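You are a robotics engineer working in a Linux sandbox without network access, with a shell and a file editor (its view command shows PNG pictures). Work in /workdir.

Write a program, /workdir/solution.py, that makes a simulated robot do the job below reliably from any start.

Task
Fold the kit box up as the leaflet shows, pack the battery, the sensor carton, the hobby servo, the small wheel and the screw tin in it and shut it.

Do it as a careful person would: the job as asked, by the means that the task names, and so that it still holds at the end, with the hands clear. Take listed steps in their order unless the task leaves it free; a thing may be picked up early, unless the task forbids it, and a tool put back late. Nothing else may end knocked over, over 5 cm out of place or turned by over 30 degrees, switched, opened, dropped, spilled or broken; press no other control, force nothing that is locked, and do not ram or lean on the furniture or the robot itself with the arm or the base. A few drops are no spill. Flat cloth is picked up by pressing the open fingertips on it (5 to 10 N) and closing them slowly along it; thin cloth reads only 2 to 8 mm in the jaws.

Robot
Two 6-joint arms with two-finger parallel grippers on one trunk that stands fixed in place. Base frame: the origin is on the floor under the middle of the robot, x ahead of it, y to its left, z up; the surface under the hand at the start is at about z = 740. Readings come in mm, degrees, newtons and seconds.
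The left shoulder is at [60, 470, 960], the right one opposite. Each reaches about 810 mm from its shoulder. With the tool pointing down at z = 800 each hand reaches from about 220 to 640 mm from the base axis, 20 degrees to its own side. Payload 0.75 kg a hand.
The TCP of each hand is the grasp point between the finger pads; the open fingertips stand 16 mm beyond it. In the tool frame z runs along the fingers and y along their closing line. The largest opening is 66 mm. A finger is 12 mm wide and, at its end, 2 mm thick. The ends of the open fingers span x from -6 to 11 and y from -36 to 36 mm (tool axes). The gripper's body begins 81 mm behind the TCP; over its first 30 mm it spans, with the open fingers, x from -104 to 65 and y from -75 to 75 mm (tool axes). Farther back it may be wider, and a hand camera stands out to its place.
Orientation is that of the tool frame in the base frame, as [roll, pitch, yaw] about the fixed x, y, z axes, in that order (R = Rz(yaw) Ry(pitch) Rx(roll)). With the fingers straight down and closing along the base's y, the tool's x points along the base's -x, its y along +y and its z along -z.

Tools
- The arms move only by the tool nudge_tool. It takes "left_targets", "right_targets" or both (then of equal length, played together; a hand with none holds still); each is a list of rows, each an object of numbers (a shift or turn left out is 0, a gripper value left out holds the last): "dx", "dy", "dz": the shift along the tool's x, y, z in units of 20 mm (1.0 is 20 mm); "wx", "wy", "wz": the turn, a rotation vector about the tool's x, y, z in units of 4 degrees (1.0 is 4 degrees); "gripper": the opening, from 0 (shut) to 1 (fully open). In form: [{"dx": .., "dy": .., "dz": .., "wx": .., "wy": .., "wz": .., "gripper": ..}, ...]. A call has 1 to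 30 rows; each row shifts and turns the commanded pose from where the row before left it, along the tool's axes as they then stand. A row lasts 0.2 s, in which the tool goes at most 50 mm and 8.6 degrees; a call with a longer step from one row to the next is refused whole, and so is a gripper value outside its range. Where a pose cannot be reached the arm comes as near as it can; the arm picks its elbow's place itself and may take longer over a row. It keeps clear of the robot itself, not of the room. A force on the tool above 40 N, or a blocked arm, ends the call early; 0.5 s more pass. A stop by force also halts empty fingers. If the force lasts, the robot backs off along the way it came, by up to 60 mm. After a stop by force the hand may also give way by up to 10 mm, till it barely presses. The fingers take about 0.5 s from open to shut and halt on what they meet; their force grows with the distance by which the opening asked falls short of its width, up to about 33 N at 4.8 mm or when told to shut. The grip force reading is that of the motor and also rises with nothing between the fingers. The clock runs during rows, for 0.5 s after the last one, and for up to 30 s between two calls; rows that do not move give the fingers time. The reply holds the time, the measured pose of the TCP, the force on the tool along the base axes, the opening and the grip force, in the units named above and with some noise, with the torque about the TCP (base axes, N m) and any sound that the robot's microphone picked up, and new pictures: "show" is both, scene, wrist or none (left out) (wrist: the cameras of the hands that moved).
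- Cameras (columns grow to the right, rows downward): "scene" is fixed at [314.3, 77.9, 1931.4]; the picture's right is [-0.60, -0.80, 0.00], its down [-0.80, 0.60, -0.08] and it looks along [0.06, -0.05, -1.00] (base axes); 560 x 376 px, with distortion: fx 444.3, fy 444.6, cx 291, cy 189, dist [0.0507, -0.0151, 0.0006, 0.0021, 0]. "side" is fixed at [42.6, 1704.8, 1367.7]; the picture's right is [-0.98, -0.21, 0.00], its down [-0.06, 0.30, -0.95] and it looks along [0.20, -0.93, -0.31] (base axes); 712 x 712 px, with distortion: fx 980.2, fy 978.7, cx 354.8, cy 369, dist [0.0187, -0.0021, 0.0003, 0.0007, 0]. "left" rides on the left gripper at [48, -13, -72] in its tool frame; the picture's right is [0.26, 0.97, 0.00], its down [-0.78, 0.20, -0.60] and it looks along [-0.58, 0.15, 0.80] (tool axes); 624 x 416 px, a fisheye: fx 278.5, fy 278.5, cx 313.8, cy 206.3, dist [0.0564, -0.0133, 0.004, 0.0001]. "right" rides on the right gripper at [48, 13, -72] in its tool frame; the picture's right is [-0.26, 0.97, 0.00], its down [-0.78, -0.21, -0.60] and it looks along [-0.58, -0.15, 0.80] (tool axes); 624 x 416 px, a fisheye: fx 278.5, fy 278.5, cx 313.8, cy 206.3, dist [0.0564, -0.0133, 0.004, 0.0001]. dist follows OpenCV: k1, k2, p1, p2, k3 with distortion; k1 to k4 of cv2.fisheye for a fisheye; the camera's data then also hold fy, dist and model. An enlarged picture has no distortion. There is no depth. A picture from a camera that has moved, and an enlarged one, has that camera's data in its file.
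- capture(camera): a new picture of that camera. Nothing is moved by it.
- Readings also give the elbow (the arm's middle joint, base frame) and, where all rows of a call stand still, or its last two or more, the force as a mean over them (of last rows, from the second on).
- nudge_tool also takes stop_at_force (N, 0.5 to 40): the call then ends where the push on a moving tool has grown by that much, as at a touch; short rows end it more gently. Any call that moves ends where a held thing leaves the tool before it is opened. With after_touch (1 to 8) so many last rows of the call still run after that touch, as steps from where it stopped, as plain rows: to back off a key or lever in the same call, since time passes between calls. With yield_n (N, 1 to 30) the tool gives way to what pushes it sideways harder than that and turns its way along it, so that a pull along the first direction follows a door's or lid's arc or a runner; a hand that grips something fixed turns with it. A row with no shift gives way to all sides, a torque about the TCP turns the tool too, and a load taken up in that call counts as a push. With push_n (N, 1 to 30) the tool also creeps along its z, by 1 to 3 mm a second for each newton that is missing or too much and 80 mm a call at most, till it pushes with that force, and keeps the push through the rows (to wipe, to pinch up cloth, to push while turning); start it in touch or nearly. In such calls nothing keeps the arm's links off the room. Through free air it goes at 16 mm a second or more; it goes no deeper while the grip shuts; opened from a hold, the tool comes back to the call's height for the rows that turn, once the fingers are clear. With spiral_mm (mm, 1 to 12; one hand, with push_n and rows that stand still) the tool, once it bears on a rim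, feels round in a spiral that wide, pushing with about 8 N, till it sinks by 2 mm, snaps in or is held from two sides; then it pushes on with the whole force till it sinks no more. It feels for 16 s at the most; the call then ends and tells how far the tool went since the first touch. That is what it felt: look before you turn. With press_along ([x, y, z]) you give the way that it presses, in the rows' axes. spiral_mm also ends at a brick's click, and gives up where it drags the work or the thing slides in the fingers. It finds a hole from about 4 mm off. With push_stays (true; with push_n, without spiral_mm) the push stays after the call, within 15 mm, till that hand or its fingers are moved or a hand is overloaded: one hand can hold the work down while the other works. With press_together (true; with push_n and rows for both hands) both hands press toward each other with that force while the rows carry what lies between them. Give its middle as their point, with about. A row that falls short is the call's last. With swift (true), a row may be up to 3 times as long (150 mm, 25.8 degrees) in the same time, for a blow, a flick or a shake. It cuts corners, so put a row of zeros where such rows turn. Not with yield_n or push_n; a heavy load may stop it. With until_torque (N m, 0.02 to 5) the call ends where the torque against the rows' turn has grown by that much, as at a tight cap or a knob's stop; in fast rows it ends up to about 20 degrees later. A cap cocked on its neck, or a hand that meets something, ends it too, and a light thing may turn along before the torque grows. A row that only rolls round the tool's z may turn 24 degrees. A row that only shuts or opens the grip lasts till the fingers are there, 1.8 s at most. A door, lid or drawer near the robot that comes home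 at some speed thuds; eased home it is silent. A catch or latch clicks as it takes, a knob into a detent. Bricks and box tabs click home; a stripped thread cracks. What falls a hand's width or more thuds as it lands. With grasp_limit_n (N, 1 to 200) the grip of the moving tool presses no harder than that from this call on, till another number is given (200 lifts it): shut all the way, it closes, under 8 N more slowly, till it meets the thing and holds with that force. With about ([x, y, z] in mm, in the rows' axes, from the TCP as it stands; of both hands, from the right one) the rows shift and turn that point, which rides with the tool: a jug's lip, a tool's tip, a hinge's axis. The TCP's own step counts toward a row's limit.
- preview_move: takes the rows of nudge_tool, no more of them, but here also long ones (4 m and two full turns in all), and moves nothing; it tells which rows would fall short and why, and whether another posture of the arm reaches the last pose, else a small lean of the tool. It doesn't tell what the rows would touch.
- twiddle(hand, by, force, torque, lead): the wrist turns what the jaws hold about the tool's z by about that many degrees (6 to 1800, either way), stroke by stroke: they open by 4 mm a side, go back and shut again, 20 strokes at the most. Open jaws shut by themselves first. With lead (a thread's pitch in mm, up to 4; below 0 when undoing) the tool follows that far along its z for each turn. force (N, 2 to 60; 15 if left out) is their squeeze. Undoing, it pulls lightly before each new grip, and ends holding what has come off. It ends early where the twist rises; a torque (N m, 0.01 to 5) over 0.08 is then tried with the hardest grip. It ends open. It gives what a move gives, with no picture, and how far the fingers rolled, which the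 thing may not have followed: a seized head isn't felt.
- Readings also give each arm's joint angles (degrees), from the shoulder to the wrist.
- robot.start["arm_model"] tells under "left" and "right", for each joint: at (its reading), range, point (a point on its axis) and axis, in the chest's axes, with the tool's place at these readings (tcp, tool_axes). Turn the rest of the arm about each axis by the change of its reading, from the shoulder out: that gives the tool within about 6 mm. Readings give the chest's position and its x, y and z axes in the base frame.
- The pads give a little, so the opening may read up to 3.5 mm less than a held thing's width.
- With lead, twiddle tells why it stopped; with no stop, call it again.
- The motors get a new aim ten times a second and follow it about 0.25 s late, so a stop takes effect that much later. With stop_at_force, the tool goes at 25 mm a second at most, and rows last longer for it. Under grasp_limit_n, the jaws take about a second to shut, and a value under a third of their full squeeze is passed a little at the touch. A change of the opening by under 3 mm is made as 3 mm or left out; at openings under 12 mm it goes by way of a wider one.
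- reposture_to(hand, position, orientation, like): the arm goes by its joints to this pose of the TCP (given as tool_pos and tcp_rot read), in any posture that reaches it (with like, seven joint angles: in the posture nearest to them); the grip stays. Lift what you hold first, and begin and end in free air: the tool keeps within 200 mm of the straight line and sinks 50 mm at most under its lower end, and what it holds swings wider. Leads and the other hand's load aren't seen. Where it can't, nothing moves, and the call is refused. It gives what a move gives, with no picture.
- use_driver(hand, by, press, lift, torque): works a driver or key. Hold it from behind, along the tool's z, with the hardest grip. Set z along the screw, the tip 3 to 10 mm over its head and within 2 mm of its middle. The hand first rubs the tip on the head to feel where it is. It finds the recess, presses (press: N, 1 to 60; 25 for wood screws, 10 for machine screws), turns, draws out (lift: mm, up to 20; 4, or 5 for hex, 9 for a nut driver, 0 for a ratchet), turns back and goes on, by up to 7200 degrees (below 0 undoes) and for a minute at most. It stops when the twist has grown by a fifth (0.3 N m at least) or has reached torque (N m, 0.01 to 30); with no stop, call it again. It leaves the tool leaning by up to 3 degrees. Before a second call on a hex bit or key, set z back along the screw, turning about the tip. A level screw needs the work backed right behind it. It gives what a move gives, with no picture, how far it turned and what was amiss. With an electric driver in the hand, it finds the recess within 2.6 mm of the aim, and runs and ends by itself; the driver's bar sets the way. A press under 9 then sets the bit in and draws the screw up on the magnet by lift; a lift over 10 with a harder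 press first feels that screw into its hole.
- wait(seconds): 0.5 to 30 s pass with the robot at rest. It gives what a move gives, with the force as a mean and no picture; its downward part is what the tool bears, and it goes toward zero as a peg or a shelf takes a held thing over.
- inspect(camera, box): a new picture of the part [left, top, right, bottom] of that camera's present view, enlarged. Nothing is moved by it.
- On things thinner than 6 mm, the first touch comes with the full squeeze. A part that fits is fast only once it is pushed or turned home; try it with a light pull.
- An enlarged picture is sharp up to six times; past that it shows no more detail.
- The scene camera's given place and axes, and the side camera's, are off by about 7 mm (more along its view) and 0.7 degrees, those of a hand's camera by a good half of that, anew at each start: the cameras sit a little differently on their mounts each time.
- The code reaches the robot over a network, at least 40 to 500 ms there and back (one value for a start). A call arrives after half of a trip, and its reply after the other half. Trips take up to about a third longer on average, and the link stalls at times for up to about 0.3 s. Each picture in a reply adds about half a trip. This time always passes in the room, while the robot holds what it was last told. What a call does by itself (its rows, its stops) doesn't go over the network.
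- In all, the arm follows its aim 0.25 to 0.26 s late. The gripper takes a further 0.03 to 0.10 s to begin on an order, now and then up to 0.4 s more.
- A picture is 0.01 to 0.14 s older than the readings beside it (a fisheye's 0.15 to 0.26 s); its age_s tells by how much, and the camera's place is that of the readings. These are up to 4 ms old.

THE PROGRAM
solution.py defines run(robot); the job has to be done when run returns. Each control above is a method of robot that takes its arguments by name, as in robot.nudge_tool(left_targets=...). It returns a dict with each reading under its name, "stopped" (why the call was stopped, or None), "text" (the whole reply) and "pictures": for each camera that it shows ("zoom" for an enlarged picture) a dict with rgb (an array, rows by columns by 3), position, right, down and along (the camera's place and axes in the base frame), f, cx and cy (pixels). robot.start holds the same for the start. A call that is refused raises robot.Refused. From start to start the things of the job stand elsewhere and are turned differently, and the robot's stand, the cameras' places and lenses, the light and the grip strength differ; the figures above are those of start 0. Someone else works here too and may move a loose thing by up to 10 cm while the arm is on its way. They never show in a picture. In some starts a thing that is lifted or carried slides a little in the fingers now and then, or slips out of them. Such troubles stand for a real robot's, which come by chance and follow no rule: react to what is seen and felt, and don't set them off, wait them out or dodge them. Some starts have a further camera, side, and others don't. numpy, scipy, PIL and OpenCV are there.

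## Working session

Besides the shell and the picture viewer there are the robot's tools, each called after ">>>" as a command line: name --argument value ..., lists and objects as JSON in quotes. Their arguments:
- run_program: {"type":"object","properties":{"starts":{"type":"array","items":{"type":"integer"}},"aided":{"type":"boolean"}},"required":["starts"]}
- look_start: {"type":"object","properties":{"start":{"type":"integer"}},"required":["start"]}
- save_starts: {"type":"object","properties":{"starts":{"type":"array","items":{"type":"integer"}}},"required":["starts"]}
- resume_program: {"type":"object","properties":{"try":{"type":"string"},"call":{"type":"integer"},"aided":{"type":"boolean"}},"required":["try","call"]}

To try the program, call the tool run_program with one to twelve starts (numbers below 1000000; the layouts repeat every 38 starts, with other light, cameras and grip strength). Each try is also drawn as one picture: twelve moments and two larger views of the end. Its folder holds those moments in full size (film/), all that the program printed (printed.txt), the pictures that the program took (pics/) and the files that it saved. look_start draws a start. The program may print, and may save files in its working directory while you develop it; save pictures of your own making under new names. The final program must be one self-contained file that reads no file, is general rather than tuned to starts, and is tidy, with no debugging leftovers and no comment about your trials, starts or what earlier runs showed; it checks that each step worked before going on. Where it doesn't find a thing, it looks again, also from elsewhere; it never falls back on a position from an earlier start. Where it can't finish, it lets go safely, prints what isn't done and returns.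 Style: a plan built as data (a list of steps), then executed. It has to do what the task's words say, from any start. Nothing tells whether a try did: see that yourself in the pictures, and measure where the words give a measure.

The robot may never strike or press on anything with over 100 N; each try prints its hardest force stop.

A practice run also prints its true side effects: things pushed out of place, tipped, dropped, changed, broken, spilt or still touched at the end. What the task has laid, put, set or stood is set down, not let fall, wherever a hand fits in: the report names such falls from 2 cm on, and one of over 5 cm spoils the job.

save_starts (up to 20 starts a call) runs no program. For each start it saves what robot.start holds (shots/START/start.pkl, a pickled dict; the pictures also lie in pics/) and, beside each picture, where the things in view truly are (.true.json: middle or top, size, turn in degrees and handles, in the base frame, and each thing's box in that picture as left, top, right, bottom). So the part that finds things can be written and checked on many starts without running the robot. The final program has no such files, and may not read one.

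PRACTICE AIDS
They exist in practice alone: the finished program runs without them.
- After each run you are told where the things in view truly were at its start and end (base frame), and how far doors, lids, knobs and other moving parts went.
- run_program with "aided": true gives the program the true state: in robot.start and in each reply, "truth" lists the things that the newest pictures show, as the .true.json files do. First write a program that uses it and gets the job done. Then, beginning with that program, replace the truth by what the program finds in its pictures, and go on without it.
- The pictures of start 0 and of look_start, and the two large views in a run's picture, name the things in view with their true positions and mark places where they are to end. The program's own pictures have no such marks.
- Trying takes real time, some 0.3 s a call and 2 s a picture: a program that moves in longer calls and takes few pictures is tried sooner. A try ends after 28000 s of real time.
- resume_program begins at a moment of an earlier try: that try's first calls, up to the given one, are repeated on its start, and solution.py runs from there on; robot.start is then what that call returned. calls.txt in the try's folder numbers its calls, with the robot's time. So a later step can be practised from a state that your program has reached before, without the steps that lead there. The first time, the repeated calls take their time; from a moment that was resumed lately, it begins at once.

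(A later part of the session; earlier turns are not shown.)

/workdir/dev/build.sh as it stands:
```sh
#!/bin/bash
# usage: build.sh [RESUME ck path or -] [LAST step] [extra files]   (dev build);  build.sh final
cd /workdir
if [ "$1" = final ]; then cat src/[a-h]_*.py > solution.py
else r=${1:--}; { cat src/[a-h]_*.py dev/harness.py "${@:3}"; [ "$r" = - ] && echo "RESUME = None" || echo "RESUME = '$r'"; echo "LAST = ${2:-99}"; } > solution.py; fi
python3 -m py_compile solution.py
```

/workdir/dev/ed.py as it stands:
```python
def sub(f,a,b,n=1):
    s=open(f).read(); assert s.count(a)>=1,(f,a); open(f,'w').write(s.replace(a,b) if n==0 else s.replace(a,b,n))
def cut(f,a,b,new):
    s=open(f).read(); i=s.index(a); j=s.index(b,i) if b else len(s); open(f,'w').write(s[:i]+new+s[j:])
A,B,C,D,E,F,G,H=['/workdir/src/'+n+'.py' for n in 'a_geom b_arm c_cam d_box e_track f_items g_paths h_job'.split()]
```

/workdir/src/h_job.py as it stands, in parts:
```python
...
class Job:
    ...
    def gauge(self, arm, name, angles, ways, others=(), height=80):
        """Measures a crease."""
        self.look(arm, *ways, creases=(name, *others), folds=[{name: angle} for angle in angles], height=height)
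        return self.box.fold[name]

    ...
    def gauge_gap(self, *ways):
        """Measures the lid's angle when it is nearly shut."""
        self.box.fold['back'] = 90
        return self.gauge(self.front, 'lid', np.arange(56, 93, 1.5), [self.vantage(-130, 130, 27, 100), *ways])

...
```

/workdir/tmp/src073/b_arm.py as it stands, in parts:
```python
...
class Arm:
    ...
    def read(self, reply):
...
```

```bash
cd /workdir; cat dev/harness.py; cat src/d_box.py
```

```text
# ================================================================ dev harness (not in the final program)
import json, pickle, time, os, traceback
from PIL import Image
np.set_printoptions(precision=1, suppress=True, linewidth=200)
_out = open('out.txt', 'w')
def say(*a): print(*a, file=_out, flush=True)
NAMES = {'front': 'front wall', 'top': 'wall top', 'inner': 'inner wall', 'back': 'back wall', 'lid': 'lid', 'flap': 'lid flap'}
for _s, _w in ((1, 'right'), (-1, 'left')):
    NAMES.update({('side', _s): _w + ' side', ('front ear', _s): _w + ' front ear', ('back ear', _s): _w + ' back ear', ('wing', _s): _w + ' lid wing'})
def short(name): return name if isinstance(name, str) else ('R' if name[1] > 0 else 'L') + ''.join(w[0] for w in name[0].split())
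class Spy:
    def __init__(s, robot, n=0):
        s._r = robot; s.start = robot.start; s.Refused = robot.Refused; s.n = n; s.truth = {}; s.fresh = set(); s.log = open('log.jsonl', 'w'); s.note(robot.start); s.last = robot.start; s.tag = ''; s.peak = 0
    def note(s, r):
        if r.get('truth'):
            s.fresh = {t['name'] for t in r['truth']}
            s.truth.update({t['name']: t for t in r['truth']})
    def __getattr__(s, name):
        def f(**k):
            s.n += 1
            try: r = getattr(s._r, name)(**k)
            except s.Refused as e:
                say(s.n, 'REFUSED', name, e); raise
            s.note(r)
            if 'clock' in r: s.last = r
            d = {a: b for a, b in r.items() if a not in ('pictures', 'text')}
            d['n'] = s.n; d['call'] = name; d['tag'] = s.tag; d['pics'] = list(r.get('pictures') or [])
            if not d['pics']: d.pop('truth', None)
            s.log.write(json.dumps(d, default=str) + '\n'); s.log.flush()
            odd = {a: b for a, b in d.items() if not a.startswith(('left_', 'right_', 'chest', 'clock', 'truth', 'n', 'call', 'tag', 'pics', 'stop')) and 'joints allow' not in a and b and name not in ('inspect', 'capture')}
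            if odd: say(s.n, '!!', str(odd)[:200])
            return r
        return f
    def true(s, c):
        n = 'kit box ' + NAMES[c]; return '%.0f' % s.truth[n]['now'] if n in s.fresh else '?'
    def folds(s): return ' '.join('%s=%s' % (short(c), s.true(c)) for c in NAMES if s.true(c) not in ('?', '0', '-0'))
def pack(o):
    t = type(o).__name__
    if t == 'Arm': return ('@arm', o.name)
    if t == 'Hands': return ('@hands', {a.name: dict(a.__dict__) for a in o.arms}, o.clicks)
    if t == 'Item': return ('@item', o.name, o.at, o.score)
    if t in ('Box', 'View'): return ('@' + t, {k: pack(v) for k, v in o.__dict__.items() if k not in ('rgb', 'red', 'blueness', 'hidden', 'void', 'bare')})
    if isinstance(o, dict): return {pack(k): pack(v) for k, v in o.items()}
    if isinstance(o, (list, tuple)): return type(o)(pack(v) for v in o)
    return o
def save(job, i):
    spy = job.hands.robot
    pickle.dump((spy.n, i, spy.truth, {k: pack(v) for k, v in job.__dict__.items()}), open('ck_%d.pkl' % spy.n, 'wb'))
def load(robot, path):
    n, i, truth, d = pickle.load(open('/workdir/runs/' + path, 'rb'))
    spy = Spy(robot, n); spy.truth = {**truth, **spy.truth}
    hands = Hands.__new__(Hands); hands.robot = spy; hands.reply = robot.start; hands.clicks = d['hands'][2]
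    for name, a in d['hands'][1].items():
        arm = Arm.__new__(Arm); arm.__dict__.update(a); setattr(hands, name, arm)
    hands.arms = hands.left, hands.right
    def un(o):
        if isinstance(o, tuple) and o and isinstance(o[0], str) and o[0].startswith('@'):
            if o[0] == '@arm': return getattr(hands, o[1])
            if o[0] == '@hands': return hands
            if o[0] == '@item':
                x, = [it for it in make_items() if it.name == o[1]]; x.at, x.score = o[2:]; return x
            c = globals()[o[0][1:]]; x = c.__new__(c); x.__dict__.update({k: un(v) for k, v in o[1].items()}); return x
        if isinstance(o, dict): return {un(k): un(v) for k, v in o.items()}
        if isinstance(o, (list, tuple)): return type(o)(un(v) for v in o)
        return o
    job = Dev.__new__(Dev); job.__dict__.update({k: un(v) for k, v in d.items()})
    return job, i
def overlay(view, box, name):
    im = cv2.resize((255 * (view.rgb / 255) ** .7).astype('u1'), None, fx=1.5, fy=1.5, interpolation=cv2.INTER_LINEAR)
    rims = visible_rims(view, box)
    if rims:
        good, e = colour_edges(view, *rims[2:5], 2.5)
        for a, b, g in zip(rims[2], e, good): cv2.circle(im, tuple(int(c) for c in np.round((a * 1.5 + .25) * 4)), 6, (0, 255, 0) if g and np.linalg.norm(a - b) < 2 else (255, 0, 0), -1, cv2.LINE_AA, 2)
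    Image.fromarray(im).save(name, quality=85)
_track = track; _locate = locate; _shares = []; _got = []
def track(*a, **k):
    _shares.append(0); return _track(*a, **k)
def locate(b, views, *a):
    r = _locate(b, views, *a); _got[:] = r
    for v in views: v.place()
    return r
_seen = []
class Dev(Job):
    def view(s, arm, way=None, height=110):
        v = super().view(arm, way, height); spy = s.hands.robot; _seen.append((spy.n, v, set(spy.fresh)))
        pickle.dump((pack(s.box), [(pack(v), cv2.imencode('.png', v.rgb.astype('u1'))[1])], None, spy.truth, spy.fresh), open('v%03d.pkl' % spy.n, 'wb'))
        return v
    def look(s, arm, *ways, creases=(), folds=None, height=110):
        spy = s.hands.robot; _shares.clear(); _seen.clear(); _got.clear()
        try: super().look(arm, *ways, creases=creases, folds=folds, height=height)
        finally:
            if _got:
                t = spy.truth.get('kit box'); b, share, score = _got; spy.fresh = set().union(*[f for _, _, f in _seen])
                say(','.join(str(n) for n, *_ in _seen), ' look', arm.name[0], b.at, 'err', np.r_[b.at[:2] - t['centre'][:2], wrap(b.at[2] - t['yaw'])] if t else '', 'share %.2f/%d' % (share, len(_shares)), 's%.0f' % score if folds else '', ' '.join('%s=%.0f(%s)' % (short(c), b.fold[c], spy.true(c)) for c in creases), '|', spy.folds() if len(creases) else '')
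                for n, v, _ in _seen: overlay(v, b, 'o%03d.jpg' % n)
    def tell(s, tag):
        b = s.box
        say(s.hands.robot.n, '  ', tag, ' | '.join('%s %s F%s w%.0f' % (a.name[0], b.local(a.tip()).round().astype(int), (a.force @ b.R).round().astype(int), a.width) for a in s.hands.arms))
    def move(s, arm, ways, height=None, **k):
        try: super().move(arm, ways, height, **k)
        finally:
            if arm.push.any() or k.get('grasp_limit_n'): s.tell('miss %s' % ((arm.tip() - arm.goal[0]) @ s.box.R))
            if PEEK and height is None: s.peek('m', *PEEK)
    def items_now(s, items):
        T = s.hands.robot.truth
        for it in items:
            say(s.hands.robot.n, ' item', it.name, it.at, '%.2f' % it.score, 'true', T[it.name]['centre'] if it.name in T else None, T[it.name]['yaw'] if it.name in T else None)
    def search(s, items, scene): super().search(items, scene); s.items_now(items)
    def spot(s, item): arm = super().spot(item); s.items_now([item]); return arm
    def overview(s):
        v = super().overview(); Image.fromarray(v.rgb.astype('u1')).save('s%03d.jpg' % s.hands.robot.n); return v
    def find_again(s):
        super().find_again(); say(s.hands.robot.n, '  found again', s.box.at)
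    def rake(s, item, arm):
        a = item.at.copy(); super().rake(item, arm); say(s.hands.robot.n, '  RAKE', item.name, a, item.at)
    def stays(s, item, arm, way):
        r = super().stays(item, arm, way); s.items_now([item]); return r
    def let_go(s):
        s.peek('trouble'); super().let_go()
    def peek(s, tag, at=(0, 30, 25), half=220):
        spy = s.hands.robot
        if not spy.truth: return
        cam = 'side' if 'side' in FIXED else 'scene'
        v = FIXED[cam]; P = s.box.point(at); u = v.project(P); k = half * v.f[0] / np.linalg.norm(P - v.p); W, H = v.size
        box = [int(max(0, u[0] - k)), int(max(0, u[1] - k * H / W)), int(min(W, u[0] + k)), int(min(H, u[1] + k * H / W))]
        if box[2] - box[0] < 20 or box[3] - box[1] < 20: return
        im = spy.inspect(camera=cam, box=box)['pictures']['zoom']['rgb']
        Image.fromarray((255 * (im / 255.) ** .7).astype('u1')).save('p%03d_%s.jpg' % (spy.n, tag), quality=90)
        say(spy.n, '  peek', tag, spy.folds())
FIXED = {}
PEEK = None
def run(robot):
    global RESUME
    def off(path):
        d = pickle.load(open('/workdir/runs/' + path, 'rb'))[3]['hands'][1]
        return sum(np.linalg.norm(d[a]['reading'][0] - robot.start[a + '_tool_pos']) for a in d)
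    if RESUME and robot.start['clock'] > 1:
        RESUME = min(RESUME.split(','), key=off)
        job, first = load(robot, RESUME); FIXED.update(pickle.load(open('/workdir/runs/' + RESUME.split('/')[0] + '/fixed.pkl', 'rb')))
        for c, d in FIXED.items(): FIXED[c] = View.__new__(View); FIXED[c].__dict__.update(d[1])
    else:
        job, first = Dev(Spy(robot)), 0; FIXED.update({c: View(p) for c, p in robot.start['pictures'].items() if c in ('scene', 'side')})
    pickle.dump(pack(FIXED), open('fixed.pkl', 'wb'))
    spy = job.hands.robot
    try:
        for i, (label, step, *args) in list(enumerate(PLAN))[first:LAST]:
            save(job, i); spy.tag = label; say(spy.n, '== %d %s t=%.0f' % (i, label, spy.last['clock']))
            def logged(job, *args):
                try: getattr(job, step.__name__)(*args)
                except Failed as e:
                    say(spy.n, 'TROUBLE', e, [f.name for f in traceback.extract_tb(e.__traceback__)][1:]); job.tell('at'); raise
            if not attempt(job, label, logged, *args):
                say(spy.n, 'GAVE UP', label); return
        save(job, i + 1); job.let_go(); say(spy.n, 'DONE t=%.0f' % spy.last['clock'])
    except Exception:
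        say('CRASH', traceback.format_exc())

# ---------------------------------------------------------------- the kit box
# Box axes: origin on the table under the floor's middle, y toward the lid, z up.

CARD = 2.8
SIDE, END, EAR, WALL = 91.6, 96.6, 93.2, 53.0
ROLL, LID_END, WING = 156.3, 332.4, 87.0


def mirrored(half):
    return np.array(list(half) + [(-x, y) for x, y in half[::-1]], float)


def make_panels():
    """name: (parent, point on the crease, direction away from it, outline when flat)."""
    panels = {
        'floor': (None, None, None, mirrored([(SIDE, -END), (SIDE, END)])),
        'front': ('floor', (0, -END), (0, -1), mirrored([(92.3, -END - WALL), (92.3, -101.7), (90.8, -END)])),
        'top': ('front', (0, -END - WALL), (0, -1), mirrored([(87.9, -ROLL), (88.3, -END - WALL)])),
        'inner': ('top', (0, -ROLL), (0, -1), mirrored(
            [(33, -206.4), (35.7, -209.4), (65.7, -209.4), (68.5, -206.4), (84.9, -206.4), (87.9, -ROLL)])),
        'back': ('floor', (0, END), (0, 1), mirrored([(90.8, END), (90.8, END + WALL)])),
        'lid': ('back', (0, END + WALL), (0, 1), mirrored([(WING, END + WALL), (WING, LID_END)])),
        'flap': ('lid', (0, LID_END), (0, 1), mirrored([(81.6, LID_END), (69.7, 375.8)]))}
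    ear = np.array([(94.5, EAR), (141.6, EAR), (141.6, 132), (131.5, 152.4), (94.5, 152.4)])
    wall = np.array([(SIDE, -EAR), (143.3, -EAR), (143.3, EAR), (SIDE, EAR)])
    wing = np.array([(WING, 155.8), (95, 157.6), (103, 162.8), (113, 173.4), (122.3, 187.5), (131, 204.8),
                     (131.4, 307.4), (WING, 325)])
    for s in (1, -1):
        panels['side', s] = 'floor', (s * SIDE, 0), (s, 0), (wall * (s, 1))[::s]
        panels['front ear', s] = ('side', s), (0, -EAR), (0, -1), (ear * (s, -1))[::-s]
        panels['back ear', s] = ('side', s), (0, EAR), (0, 1), (ear * (s, 1))[::s]
        panels['wing', s] = 'lid', (s * WING, 0), (s, 0), (wing * (s, 1))[::s]
    return panels


PANELS = make_panels()
SLOTS = [np.array([(x - 18.5, -92), (x - 18.5, -87.2), (x + 18.5, -87.2), (x + 18.5, -92)]) for x in (50.1, -50.1)]


def in_outline(outline, xy):
    """Which of the points lie inside a polygon."""
    a, b = outline[:, None], np.roll(outline, -1, 0)[:, None]
    spans = (a[..., 1] > xy[:, 1]) != (b[..., 1] > xy[:, 1])
    at = a[..., 0] + (xy[:, 1] - a[..., 1]) * (b[..., 0] - a[..., 0]) / (b[..., 1] - a[..., 1] + 1e-9)
    return (spans & (xy[:, 0] < at)).sum(0) % 2 == 1


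def edge_points(outline, step=5.0):
    """Points along an outline with their outward directions."""
    P, N = [], []
    for a, b in zip(outline, np.roll(outline, -1, 0)):
        length = np.linalg.norm(b - a)
        if length > 9:
            t = (b - a) / length
            for s in np.linspace(3, length - 3, max(1, int(length / step))):
                P.append(a + s * t)
                N.append((t[1], -t[0]))
    return np.array(P), np.array(N)


def blank_rim():
    """Points on the upper rim of the flat blank where the table shows beside it."""
    P, N = map(np.vstack, zip(*[edge_points(o) for o in [p[3] for p in PANELS.values()] + SLOTS]))
    free = ~np.any([in_outline(p[3], P + 4 * N) for p in PANELS.values()], 0)
    free |= np.any([in_outline(o, P + N) for o in SLOTS], 0)
    return np.c_[P, np.full(len(P), CARD)][free], np.c_[N, np.zeros(len(N))][free]


RIM, RIM_OUT = blank_rim()


class Box:
    """Where the box lies and how far each crease is folded."""

    def __init__(self, x, y, yaw):
        self.at = vec(x, y, yaw)
        self.fold = {name: 0.0 for name in PANELS}
        self.loose = []                        # creases that are being worked on, and may stand at any angle

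    @property
    def R(self):
        return rot(Z * self.at[2])

    @property
    def origin(self):
        return vec(self.at[0], self.at[1], TABLE)

    def point(self, *p):
        return np.asarray(p[0] if len(p) == 1 else p, float) @ self.R.T + self.origin

    def local(self, P):
        return (P - self.origin) @ self.R

    def moved(self, at):
        other = Box(*at)
        other.fold, other.loose = dict(self.fold), self.loose
        return other

    def folded(self, fold):
        other = self.moved(self.at)
        other.fold.update(fold)
        return other

    def outlines(self):
        """Each panel's corners as they now stand, in box axes."""
        return [np.c_[panel[3], np.full(len(panel[3]), CARD / 2)] @ R.T + t
                for panel, (R, t) in zip(PANELS.values(), self.frames().values())]

    def frames(self):
        """For each panel the turn and shift from its flat place to its folded one, in box axes."""
        out = {}
        for name, (parent, crease, away, _) in PANELS.items():
            if parent is None:
                out[name] = np.eye(3), np.zeros(3)
                continue
            R, t = out[parent]
            D, pivot = rot(vec(away[1], -away[0], 0) * self.fold[name]), vec(*crease, CARD / 2)
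            out[name] = R @ D, R @ (pivot - D @ pivot) + t
        return out


def find_box(view, box, yaws, cell=4.0):
    """Puts the box where its shape best matches what is white in a picture from above; returns the match (0 to 1)."""
    xs, ys = np.arange(-150, 1000, cell), np.arange(-700, 700, cell)
    grid = np.stack(np.broadcast_arrays(xs[:, None], ys[None], TABLE + CARD), -1)
    uv = view.project(grid)
    rgb, blue = view.sample(view.rgb, uv), view.sample(view.blueness, uv)
    on_top = (grid[..., 0] > 230) & (grid[..., 0] < 700) & (np.abs(grid[..., 1]) < 550) & (rgb.max(2) > 25)
    split = np.mean(np.percentile(blue[on_top], [12, 75]))
    table = (blue > split) & (rgb[..., 2] > rgb[..., 1])
    near = cv2.blur(rgb[..., 2] * table, (61, 61)) / (cv2.blur(table.astype(np.float32), (61, 61)) + 1e-3)
    white = ~table & (rgb.min(2) > .6 * rgb.max(2)) & (rgb.max(2) > near)
    shown = (white.astype(np.float32) - table).astype(np.float32)
    half, best = int(330 / cell), (-np.inf,)
    for yaw in yaws:
        R, shape = rot(Z * yaw)[:2, :2], np.zeros((2 * half + 1,) * 2, np.uint8)
        for outline in box.outlines():
            corners = ((outline[:, :2] - (0, 83)) @ R.T / cell + half)[:, ::-1]
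            cv2.fillPoly(shape, [np.round(corners * 16).astype(np.int32)], 1, shift=4)
        ring = cv2.dilate(shape, np.ones((9, 9), np.uint8)) - shape
        core = cv2.erode(shape, np.ones((9, 9), np.uint8))
        pattern = shape - .8 * core - ring.astype(np.float32)
        score = cv2.matchTemplate(shown, pattern.astype(np.float32), cv2.TM_CCORR) / np.abs(pattern).sum()
        i, j = np.unravel_index(score.argmax(), score.shape)
        if score[i, j] > best[0]:
            best = score[i, j], vec(xs[i + half], ys[j + half]) - R @ (0, 83), yaw
    box.at = vec(*best[1], best[2])
    return best[0]


class Sight:
    """A camera's place in box axes as found from edge points, and how sure it is."""

    def __init__(self, view, box, P, u, n):
        self.view, self.count = view, len(P)
        self.p, self.R = box.local(view.p), box.R.T @ view.R

        def edge(x):
            return ((view.lens((P - self.p - x[:3]) @ (rot(x[3:]) @ self.R)) - u) * n).sum(1)

        J = np.column_stack([edge(e * .01) - edge(e * 0) for e in np.eye(6)]) / .01
        doubt = np.linalg.inv(J.T @ J + 1e-3 * np.eye(6)) + np.diag([.7 ** 2] * 3 + [.2 ** 2] * 3)
        self.weights = np.linalg.cholesky(np.linalg.inv(doubt)).T

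    def miss(self, box):
        self.view.place()
        return np.r_[box.local(self.view.p) - self.p, rotvec(box.R.T @ self.view.R @ self.R.T)]


def fit_view(view, box, reaches, spread):
    """Moves a view until the flat blank's rim lies on the picture's; returns the edge points found."""
    P, N = box.point(RIM), RIM_OUT @ box.R.T
    p0, R0, x = view.p, view.R, np.zeros(6)
    pivot = p0 if view.arm is None else view.arm.fk(view.q)[0]

    def put(x):
        view.p, view.R = pivot + rot(x[3:]) @ (p0 - pivot) + x[:3], rot(x[3:]) @ R0

    def misses(x):
        put(x)
        edge = ((view.project(P[good]) - u[good]) * n[good]).sum(1)
        return np.r_[edge / max(.4, reach / 5), x[:3] / spread[0], x[3:] / spread[1]]

    for reach in reaches:
        guess, n = view.across(P, np.cross(N, Z), N)
        good, u = card_edges(view, guess, n, reach)
        x = least_squares(misses, x, loss='cauchy', x_scale=[1, 1, 1, .3, .3, .3]).x
        put(x)
    good &= np.abs(((view.project(P) - u) * n).sum(1)) < .8
    return Sight(view, box, RIM[good], u[good], n[good])


def calibrate(box, sights):
    """Fits the arms' joint offsets and the blank's place to what the hands' cameras saw of it."""
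    arms = list({sight.view.arm: None for sight in sights})
    at0, mounts = box.at.copy(), [arm.mount.copy() for arm in arms]
    spread = np.r_[[1.2, 1.2, 1.2, 2.5, 2.5, 2.5], [.1, .25, .5, .5], [1.5] * 3, [.7] * 3, [.3] * 3]

    def misses(x):
        box.at = at0 + x[:3]
        for arm, mount, y in zip(arms, mounts, x[3:].reshape(-1, 19)):
            arm.offset, arm.droop, arm.shift, arm.mount = y[:6], np.r_[0, y[6:10], 0], y[10:13], mount + y[13:]
        return np.concatenate([x / np.r_[30, 30, 2, np.tile(spread, len(arms))]]
                              + [sight.weights @ sight.miss(box) for sight in sights])

    fit = least_squares(misses, np.zeros(3 + 19 * len(arms)), loss='soft_l1', f_scale=2, max_nfev=15)
    return np.sqrt(np.mean(misses(fit.x)[len(fit.x):] ** 2))
```

```bash
cd /workdir; python3 - <<'E'
exec(open('/workdir/dev/ed.py').read())
sub(H,"""        self.box.fold['back'] = 90
        return self.gauge(self.front, 'lid'""","""        self.box.fold['back'], self.box.loose = 90, []
        return self.gauge(self.front, 'lid'""")
E
dev/build.sh; cat src/g_paths.py
```

```text
# ---------------------------------------------------------------- paths that fold card
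# A crease keeps about 0.6 of the angle at which it was held, so each is bent well past its goal.

LID = LID_END - END - WALL
HIGH = 55.0                                    # height of the folded walls
KEEPS = .6


def polar(r, angle):
    return r * vec(cosd(angle), sind(angle))


def lean(box, toward, angle, camera):
    """Tool axes of a hand that leans toward one side of the box with its camera on another."""
    return box.R @ aim(-Z * cosd(angle) - vec(*toward, 0) * sind(angle), vec(*camera, 0))


def finger_reach(R, sign, toward, height=None):
    """How far a finger stands out from its tip's inner edge in a direction: at the tip, or at a height over it."""
    edges = np.array([(x, sign * y, 0) for x in (4.9, -4.9) for y in (0, 2.5)]) @ R.T
    if height is not None:
        slopes = np.array([(x, sign * y, -1) for x in (.21, -.35) for y in (.09, .42)]) @ R.T
        edges = edges + slopes * ((height - edges[:, 2]) / slopes[:, 2])[:, None]
    return (edges @ toward).max()


def touching(p, R, force=0, **options):
    """The way at which the lowest corner of the shut fingertips lies on a level face at p."""
    return Way(p + R[:, 0] * 4.85 * np.clip(R[2, 0] / .2, -1, 1), R, 0, -Z * force, **options)


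def moment(length, angle, rest=0):
    """What a crease of this length takes to bend, N mm."""
    return length * max(1.05, .67 + .0065 * angle) * np.clip((angle - rest) / (10 + .7 * rest), 0, 1)


class Cut:
    """The upright plane across a crease that lies on the table; u points outward, the fingers close along it."""

    def __init__(self, box, at, out, camera, pitch=0):
        self.origin, self.u, self.camera = box.point(*at, 0), box.R @ vec(*out, 0), box.R @ vec(*camera, 0)
        self.upright = aim(-Z * cosd(pitch) - self.camera * sind(pitch), self.camera)
        self.corner = 4.85 * np.tan(np.radians(pitch))

    def v(self, u, z):
        return self.u * u + Z * z

    def R(self, tilt):
        return rot(np.cross(Z, self.u) * tilt) @ self.upright

    def way(self, u, z, tilt, half, push=(0, 0), **options):
        """The hand leans outward by tilt; the point (u, z) lies outward of the fingertips' middle by half."""
        R = self.R(tilt)
        p = self.origin + self.v(u - half * cosd(tilt), z + half * sind(tilt)) - R[:, 2] * self.corner
        return Way(p, R, push=self.v(*push), **options)

    def over(self, u, z=105, back=20):
        """A way from which the hand looks along the crease."""
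        return Way(self.origin + self.v(u, z) + self.camera * back, self.upright)

    def finger(self, arm, side):
        """Where the outer (1) or the inner (-1) fingertip is, as (u, z)."""
        p, R = arm.pose()
        p = p + R[:, 1] * np.sign(R[:, 1] @ self.u) * side * arm.width / 2 + R[:, 2] * self.corner - self.origin
        return vec(p @ self.u, p[2])

    def bent(self, arm):
        """The angle of a panel that lies against the outer finger."""
        u, z = self.finger(arm, 1) + (1.5, -CARD / 2)
        return np.degrees(np.arctan2(z, u) + np.arcsin(CARD / 2 / np.hypot(u, z)))


def pinch_ways(cut, width, rest, turn, landed=8.5):
    """One fingertip pins the card inside the crease, the other grips the panel's cut edge and swings it up."""
    inside, rise, wide = 8.5, width * sind(rest), min(OPENING, width + 15)

    def at(z, tilt, opening, force=0, pull=0, **options):
        return cut.way(-inside, z + 2.5 * sind(max(tilt, 0)), -tilt, -opening / 2, (-pull, -force), **options)

    def span(tilt):
        return landed * cosd(tilt) + np.sqrt(width ** 2 - (rise + landed * sind(tilt)) ** 2)

    land = [at(12 + rise, -2, wide, grip=wide), at(5, -2, wide, step=4), at(CARD, -2, wide, 24, step=1)]
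    swing = [at(CARD, -2, span(0), 29, 4, grip=span(0) - 13, step=3, dwell=4), at(CARD, 4, span(4) - 1, 29, 4, step=4),
             at(CARD, turn, span(turn) - 3, 27, 6, step=7, dwell=5), at(CARD, turn, span(turn) - 3, 12, 3, dwell=1),
             at(CARD + 2, turn * .8, wide, grip=wide, step=5), at(10, turn / 2, wide, step=8), at(45, 0, wide)]
    return land, swing


def bend_ways(cut, width, length, rest, most, press):
    """The outer finger pushes a raised panel over by its edge, then by its face; and the way back."""
    def way(q, push=(0, 0), **options):
        return cut.way(*q, 4, OPENING / 2, push, **options)

    def at(angle, depth, share=1., down=0., extra=0., **options):
        under, M = vec(0, CARD / 2) + polar(CARD / 2, angle - 90), moment(length, angle, rest)
        if angle <= 90:
            inward = max(M / width, np.interp(angle, (35, 60), (6, 0)))
            q = under + polar(width, angle) - (0, depth)
            push = vec(-inward, max(0, M / width - inward * sind(angle)) * cosd(angle) - down)
        else:
            q = under + polar(width - depth, angle)
            push = (polar(1, angle + 90) - polar(min(.5, (angle - 90) / 100), angle)) * M / (width - depth)
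        return way(q, push * share + polar(extra, angle + 90), **options)

    depth = min(14, width * sind(rest) - 1)
    u, z = polar(width, min(rest, 90)) - (0, depth)
    bend = [way((u + 7, z + depth + 15), grip=OPENING), way((u + 7, z + 3), step=10), way((u + 6, z), step=3),
            at(rest, depth, step=2.5, dwell=1)]
    for angle in np.linspace(rest, most, int((most - rest) / 7) + 2)[1:]:
        bend.append(at(angle, np.interp(angle, (55, 90), (depth, 14)),
                       down=np.interp(angle, (45, 65), (0, 4 * (depth < 13))), step=8))
    if press:
        bend.append(at(most + 1, 14, extra=press, step=.25))
    end = KEEPS * most
    back = [at(angle, 14, .8 * (angle - end) / (most - end), step=12) for angle in np.linspace(most, end, 7)[1:]]
    u = max(0, width * cosd(end)) + 10
    return bend, back + [way((u, width - 14), step=10), way((u, width + 25))]


def square_ways(cut):
    """The outer finger nudges a wall that leans outward upright."""
    def at(u, z, force=0, **options):
        return cut.way(u, z, 4, OPENING / 2, (-force, 0), **options)
    return [at(18, 72, grip=OPENING), at(18, 38, step=12), at(-2, 38, 3, step=4, dwell=4), at(10, 38, step=4), at(12, 75)]


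def ear_ways(box, side, end, rest, most=148, r=44., height=14.):
    """One finger sweeps a side wall's ear inward, low down; and the way back."""
    R = Cut(box, (0, 0), (side, 0), (0, end), 20).R(6)
    sign = np.sign(R[:, 1] @ box.R[:, 0] * side)

    def finger(p, opening, **options):
        return Way(p - R[:, 1] * sign * opening / 2, R, opening, **options)

    def at(angle, opening, share, off=0., **options):
        ahead = box.R @ vec(-side * cosd(angle), -end * sind(angle), 0)
        reach = max(finger_reach(R, sign, ahead), finger_reach(R, sign, ahead, 50 - height))
        p = box.point(side * (SIDE - r * sind(angle)), end * (EAR + r * cosd(angle)), height)
        push = ahead * share * moment(47, angle + 45) / r
        return finger(p - ahead * (reach + CARD / 2 + off), opening, push=push, **options)

    outside = box.point(side * (SIDE + 54), end * (EAR + np.interp(rest, (-62, -45), (2, 30))), height)
    bend = [finger(outside + Z * 65, OPENING), finger(outside, OPENING),
            finger(box.point(side * (SIDE + 25), end * (EAR + 34), height), OPENING, step=10)]
    bend += [at(a, np.interp(a, (10, 70), (OPENING, 30)), 1, step=9) for a in np.linspace(0, most, 14)]
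    last = KEEPS * most - 5
    back = [at(a, 30, .9 * (a - last) / (most - last), step=14) for a in np.linspace(most, last, 5)[1:]]
    clear = at(last, 30, 0, 8)
    return bend, back + [clear, Way(clear.p + Z * 60, R)]


def inner_point(front, over, r, off=0.):
    """A point on the inner wall's outer face, r from its crease; over: the sum of the two upper creases."""
    return (vec(0, CARD / 2) + polar(WALL, front) + polar(6.7, front + over / 2) + polar(r, front + over)
            + polar(CARD / 2 + off, front + over - 90))


def raise_ways(cut, rise):
    """The outer finger pushes front wall and inner wall up together by the raised far edge."""
    def at(u, z, push=(0, 0), tilt=4, **options):
        return cut.way(u, z, tilt, OPENING / 2, push, **options)

    length, depth = 109., min(12, rise - .5)
    ways = [at(length + 8, rise + 35, grip=OPENING), at(length + 8, rise - depth + 3, step=10),
            at(length + 7, rise - depth, step=3), at(length, rise - depth, (-6, 0), step=2.5, dwell=2)]
    for angle in np.linspace(np.degrees(rise / length), 60, 8)[1:]:
        inward = np.interp(angle, (20, 50), (6, 3))
        push = -inward, (2 - inward * sind(angle)) / cosd(angle) - 2 * (angle > 35)
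        q = polar(length, angle) - (0, np.interp(angle, (35, 60), (depth, 12)))
        ways.append(at(*q, push, step=5 if angle < 15 else 8))
    for front, over, tilt in ((70, 10, 6), (85, 15, 10), (88, 25, 14), (88, 40, 18)):
        past = front + over > 90
        r = 50 - 14 * past
        q = inner_point(front, over, r) - (0, 14 * (not past))
        ways.append(at(*q, polar(230 / (r + 6 + WALL * cosd(over)), front + over + 90), tilt, step=10))
    ways[-1].dwell = 8
    return ways + [at(10, 85, tilt=10, step=14), at(50, 85, step=14), at(80, 80, step=14), at(80, 130)]


def roll_ways(cut, front, over, r=38.):
    """The inner finger rolls the inner wall over the ears while the outer one backs the front wall."""
    def at(front, over, tilt, force, opening=None, off=0., **options):
        angle = front + over
        q = inner_point(front, over, r, off) if angle > 90 else inner_point(front, over, 50.1, off) - (0, 50.1 - r)
        q = q + (2.3, -1) if angle < 155 else q
        opening = opening or (2 - q[0]) / cosd(tilt)
        return cut.way(*q, tilt, -opening / 2, polar(force, angle + 90), grip=opening, **options)

    def behind(front, force=0, off=0., **options):
        q = polar(38, front) + polar(CARD / 2 + off, front - 90) + (0, CARD / 2)
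        return cut.way(*q, 45, OPENING / 2, polar(force, front + 90), grip=OPENING, **options)

    if over < 55:
        first = at(front, over, 24, 0, OPENING, 9)
        ways = [Way(first.p + Z * 40, first.R, OPENING), first, at(front, over, 24, 1, OPENING, step=4)]
        ways += [at(a, b, 24, force, opening, step=step, dwell=2 * (b in (55, 92))) for a, b, force, opening, step in (
            (68, over + 8, 2.5, OPENING, 10), (82, 35, 3.5, OPENING, 10), (88, 55, 6, OPENING, 8),
            (88, 75, 8, OPENING, 7), (88, 92, 10, 60, 7), (89, 110, 10, None, 5)) if a >= front and b > over]
    else:
        first = behind(front, 0, 6, step=10)
        ways = [Way(first.p + cut.v(45, 45), first.R, OPENING), first, behind(65, 3, step=5), behind(78, 5, step=5),
                behind(88, 6, step=5, dwell=2), at(89, 92, 30, 3, step=7), at(89, 110, 22, 5, step=5)]
    return ways + [at(90, 135, 16, 8, step=5, dwell=2), at(90, 155, 8, 4, step=5), at(90, 170, 0, 0, step=4, dwell=1)]


def clamp_way(cut, tilt, z, lift=0):
    """The fingers shut on the double wall; leaning outward, they draw the inner wall up."""
    return cut.way(-3.3, z, tilt, 0, (0, lift), grip=0, step=4, dwell=5)


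def lid_point(back, lid, r, off=0.):
    """A point (y, z) on the lid's middle plane, r from its crease and off toward its inner side."""
    return vec(END, CARD / 2) + polar(WALL, back) + polar(r, back + lid) + polar(off, back + lid + 90)


def loosen_ways(box, near, most=56):
    """The lid is lifted by its flap and put back, after which its edge stands clear of the table."""
    cut = Cut(box, (0, 0), (0, 1), (near, 0))

    def at(angle, **options):
        q = lid_point(angle / 2, angle / 2, LID) + polar(22, 90 + angle / 4)
        return cut.way(*q, -angle / 4, 0, **options)

    grasp = [Way(at(0).p + Z * 60, at(0).R, 54), at(0, step=10), at(0, grip=0, dwell=6)]
    lift = [at(angle, step=14) for angle in np.linspace(0, most, 6)[1:]]
    free = at(most * KEEPS, grip=60, dwell=2)
    return grasp, lift, [at(most * KEEPS, step=14), free, Way(free.p + box.R @ vec(0, 10, 70), at(0).R, step=14)]


def lid_ways(box, near, rest):
    """One finger pushes the lid up by its edge, then over by its face, while the other backs the back wall."""
    R = Cut(box, (0, 0), (0, 1), (near, 0)).R(30)
    rear = np.sign(R[:, 1] @ box.R[:, 1])

    def at(back, lid, r, opening, push=(0, 0), off=0., **options):
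        ahead = box.R @ vec(0, *polar(1, max(back + lid, 85) + 90))
        if back + lid > 85:
            p = box.point(0, *lid_point(back, lid, r, -CARD / 2)) - ahead * (finger_reach(R, -rear, ahead) + off)
        else:
            p = box.point(0, *lid_point(back, lid, LID + 1, -CARD / 2)) - Z * (LID - r)
            p = p - ahead * (finger_reach(R, -rear, ahead, LID - r) + off)
        if lid > 60:
            opening = min(opening, (END + 2.5 - box.local(p)[1]) / cosd(30))
        return Way(p + R[:, 1] * rear * opening / 2, R, opening, box.R @ vec(0, *push), **options)

    start = sum(rest)
    if start < 60:
        r = LID - min(25, lid_point(*rest, LID)[1] - 9)
        first = at(*rest, r, 0, off=32)
        over = [Way(first.p + Z * 90, R, 0), first, at(*rest, r, 0, off=16, step=6),
                at(*rest, r, 0, (-3, 0), off=5, step=3, dwell=2)]
        for angle in np.linspace(start, 90, 13)[1:]:
            push = np.interp(angle, (30, 60), (-3, -1.5)), np.interp(angle, (10, 30), (.7, 0))
            over.append(at(angle * .8, angle * .2, np.interp(angle, (60, 90), (r, 130)),
                           np.interp(angle, (40, 80), (0, OPENING)), push, max(0, 6 - angle / 4),
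                           step=8 if angle < 20 else 16))
    else:
        first = at(*rest, 120, OPENING, off=30)
        over = [Way(first.p + box.R @ vec(0, 30, 50), R, OPENING), first, at(*rest, 110, OPENING, (-1, 0), step=8)]
    over += [at(82, 20, 90, OPENING, (-2, 0), step=14), at(88, 24, 52, OPENING, (-3, -1), step=12),
             at(90, 32, 52, OPENING, (-4.5, -1), step=5, dwell=3)]
    down = [at(90, lid, r, OPENING, polar(3.8, 180 + lid) - (1, 0), step=4) for lid, r in ((45, 54), (58, 56), (68, 57))]
    return over + down[:2], down[2]


def tuck_ways(box, near, flap, lid, r=26.):
    """The shut fingers bend the flap in under the half-shut lid and lead it behind the front wall."""
    R = Cut(box, (0, 0), (0, -1), (near, 0)).R(27)
    inner = np.sign(R[:, 1] @ box.R[:, 1])

    def at(lid, flap, force=0., down=0., off=0., **options):
        angle = 90 + lid + flap
        ahead = box.R @ vec(0, *polar(1, angle + 90))
        p = box.point(0, *(lid_point(90, lid, LID) + polar(r, angle) + polar(CARD / 2 + off, angle - 90)))
        return Way(p - ahead * finger_reach(R, inner, ahead), R, 0, box.R @ vec(0, force, -down), **options)

    last = 183 - lid
    ways = [at(lid, flap, off=30), at(lid, flap, step=6)]
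    ways += [at(lid, a, np.interp(a, (flap, last), (2, 12)), step=4) for a in np.linspace(flap, last, 5)[1:]]
    ways[-1].dwell = 4
    return ways + [at(a, 183 - a, 12, 1, step=5) for a in np.linspace(lid, 80.5, 4)[1:]]


def rake_ways(p, to, R):
    """The shut fingertips press on the top of a thing; and draw it along, the hand coming upright as it goes."""
    along, upright = unit(to - p), aim(-Z, R[:, 0])
    turn = rotvec(upright @ R.T)
    land = [touching(p + along * 20 + Z * 45, R), touching(p + Z * 20, R, step=10), touching(p + Z * 6, R, step=6),
            touching(p, R, 9, step=1.5, dwell=1)]
    drag = [touching(p + (to - p) * t, rot(turn * t) @ R, 9, step=10) for t in (.04, .35, .7, 1)]
    for way in drag:
        way.push = way.push + 4 * along
    return land, drag + [touching(to + Z * 2, upright, step=1), touching(to + Z * 45, upright, step=12)]
```

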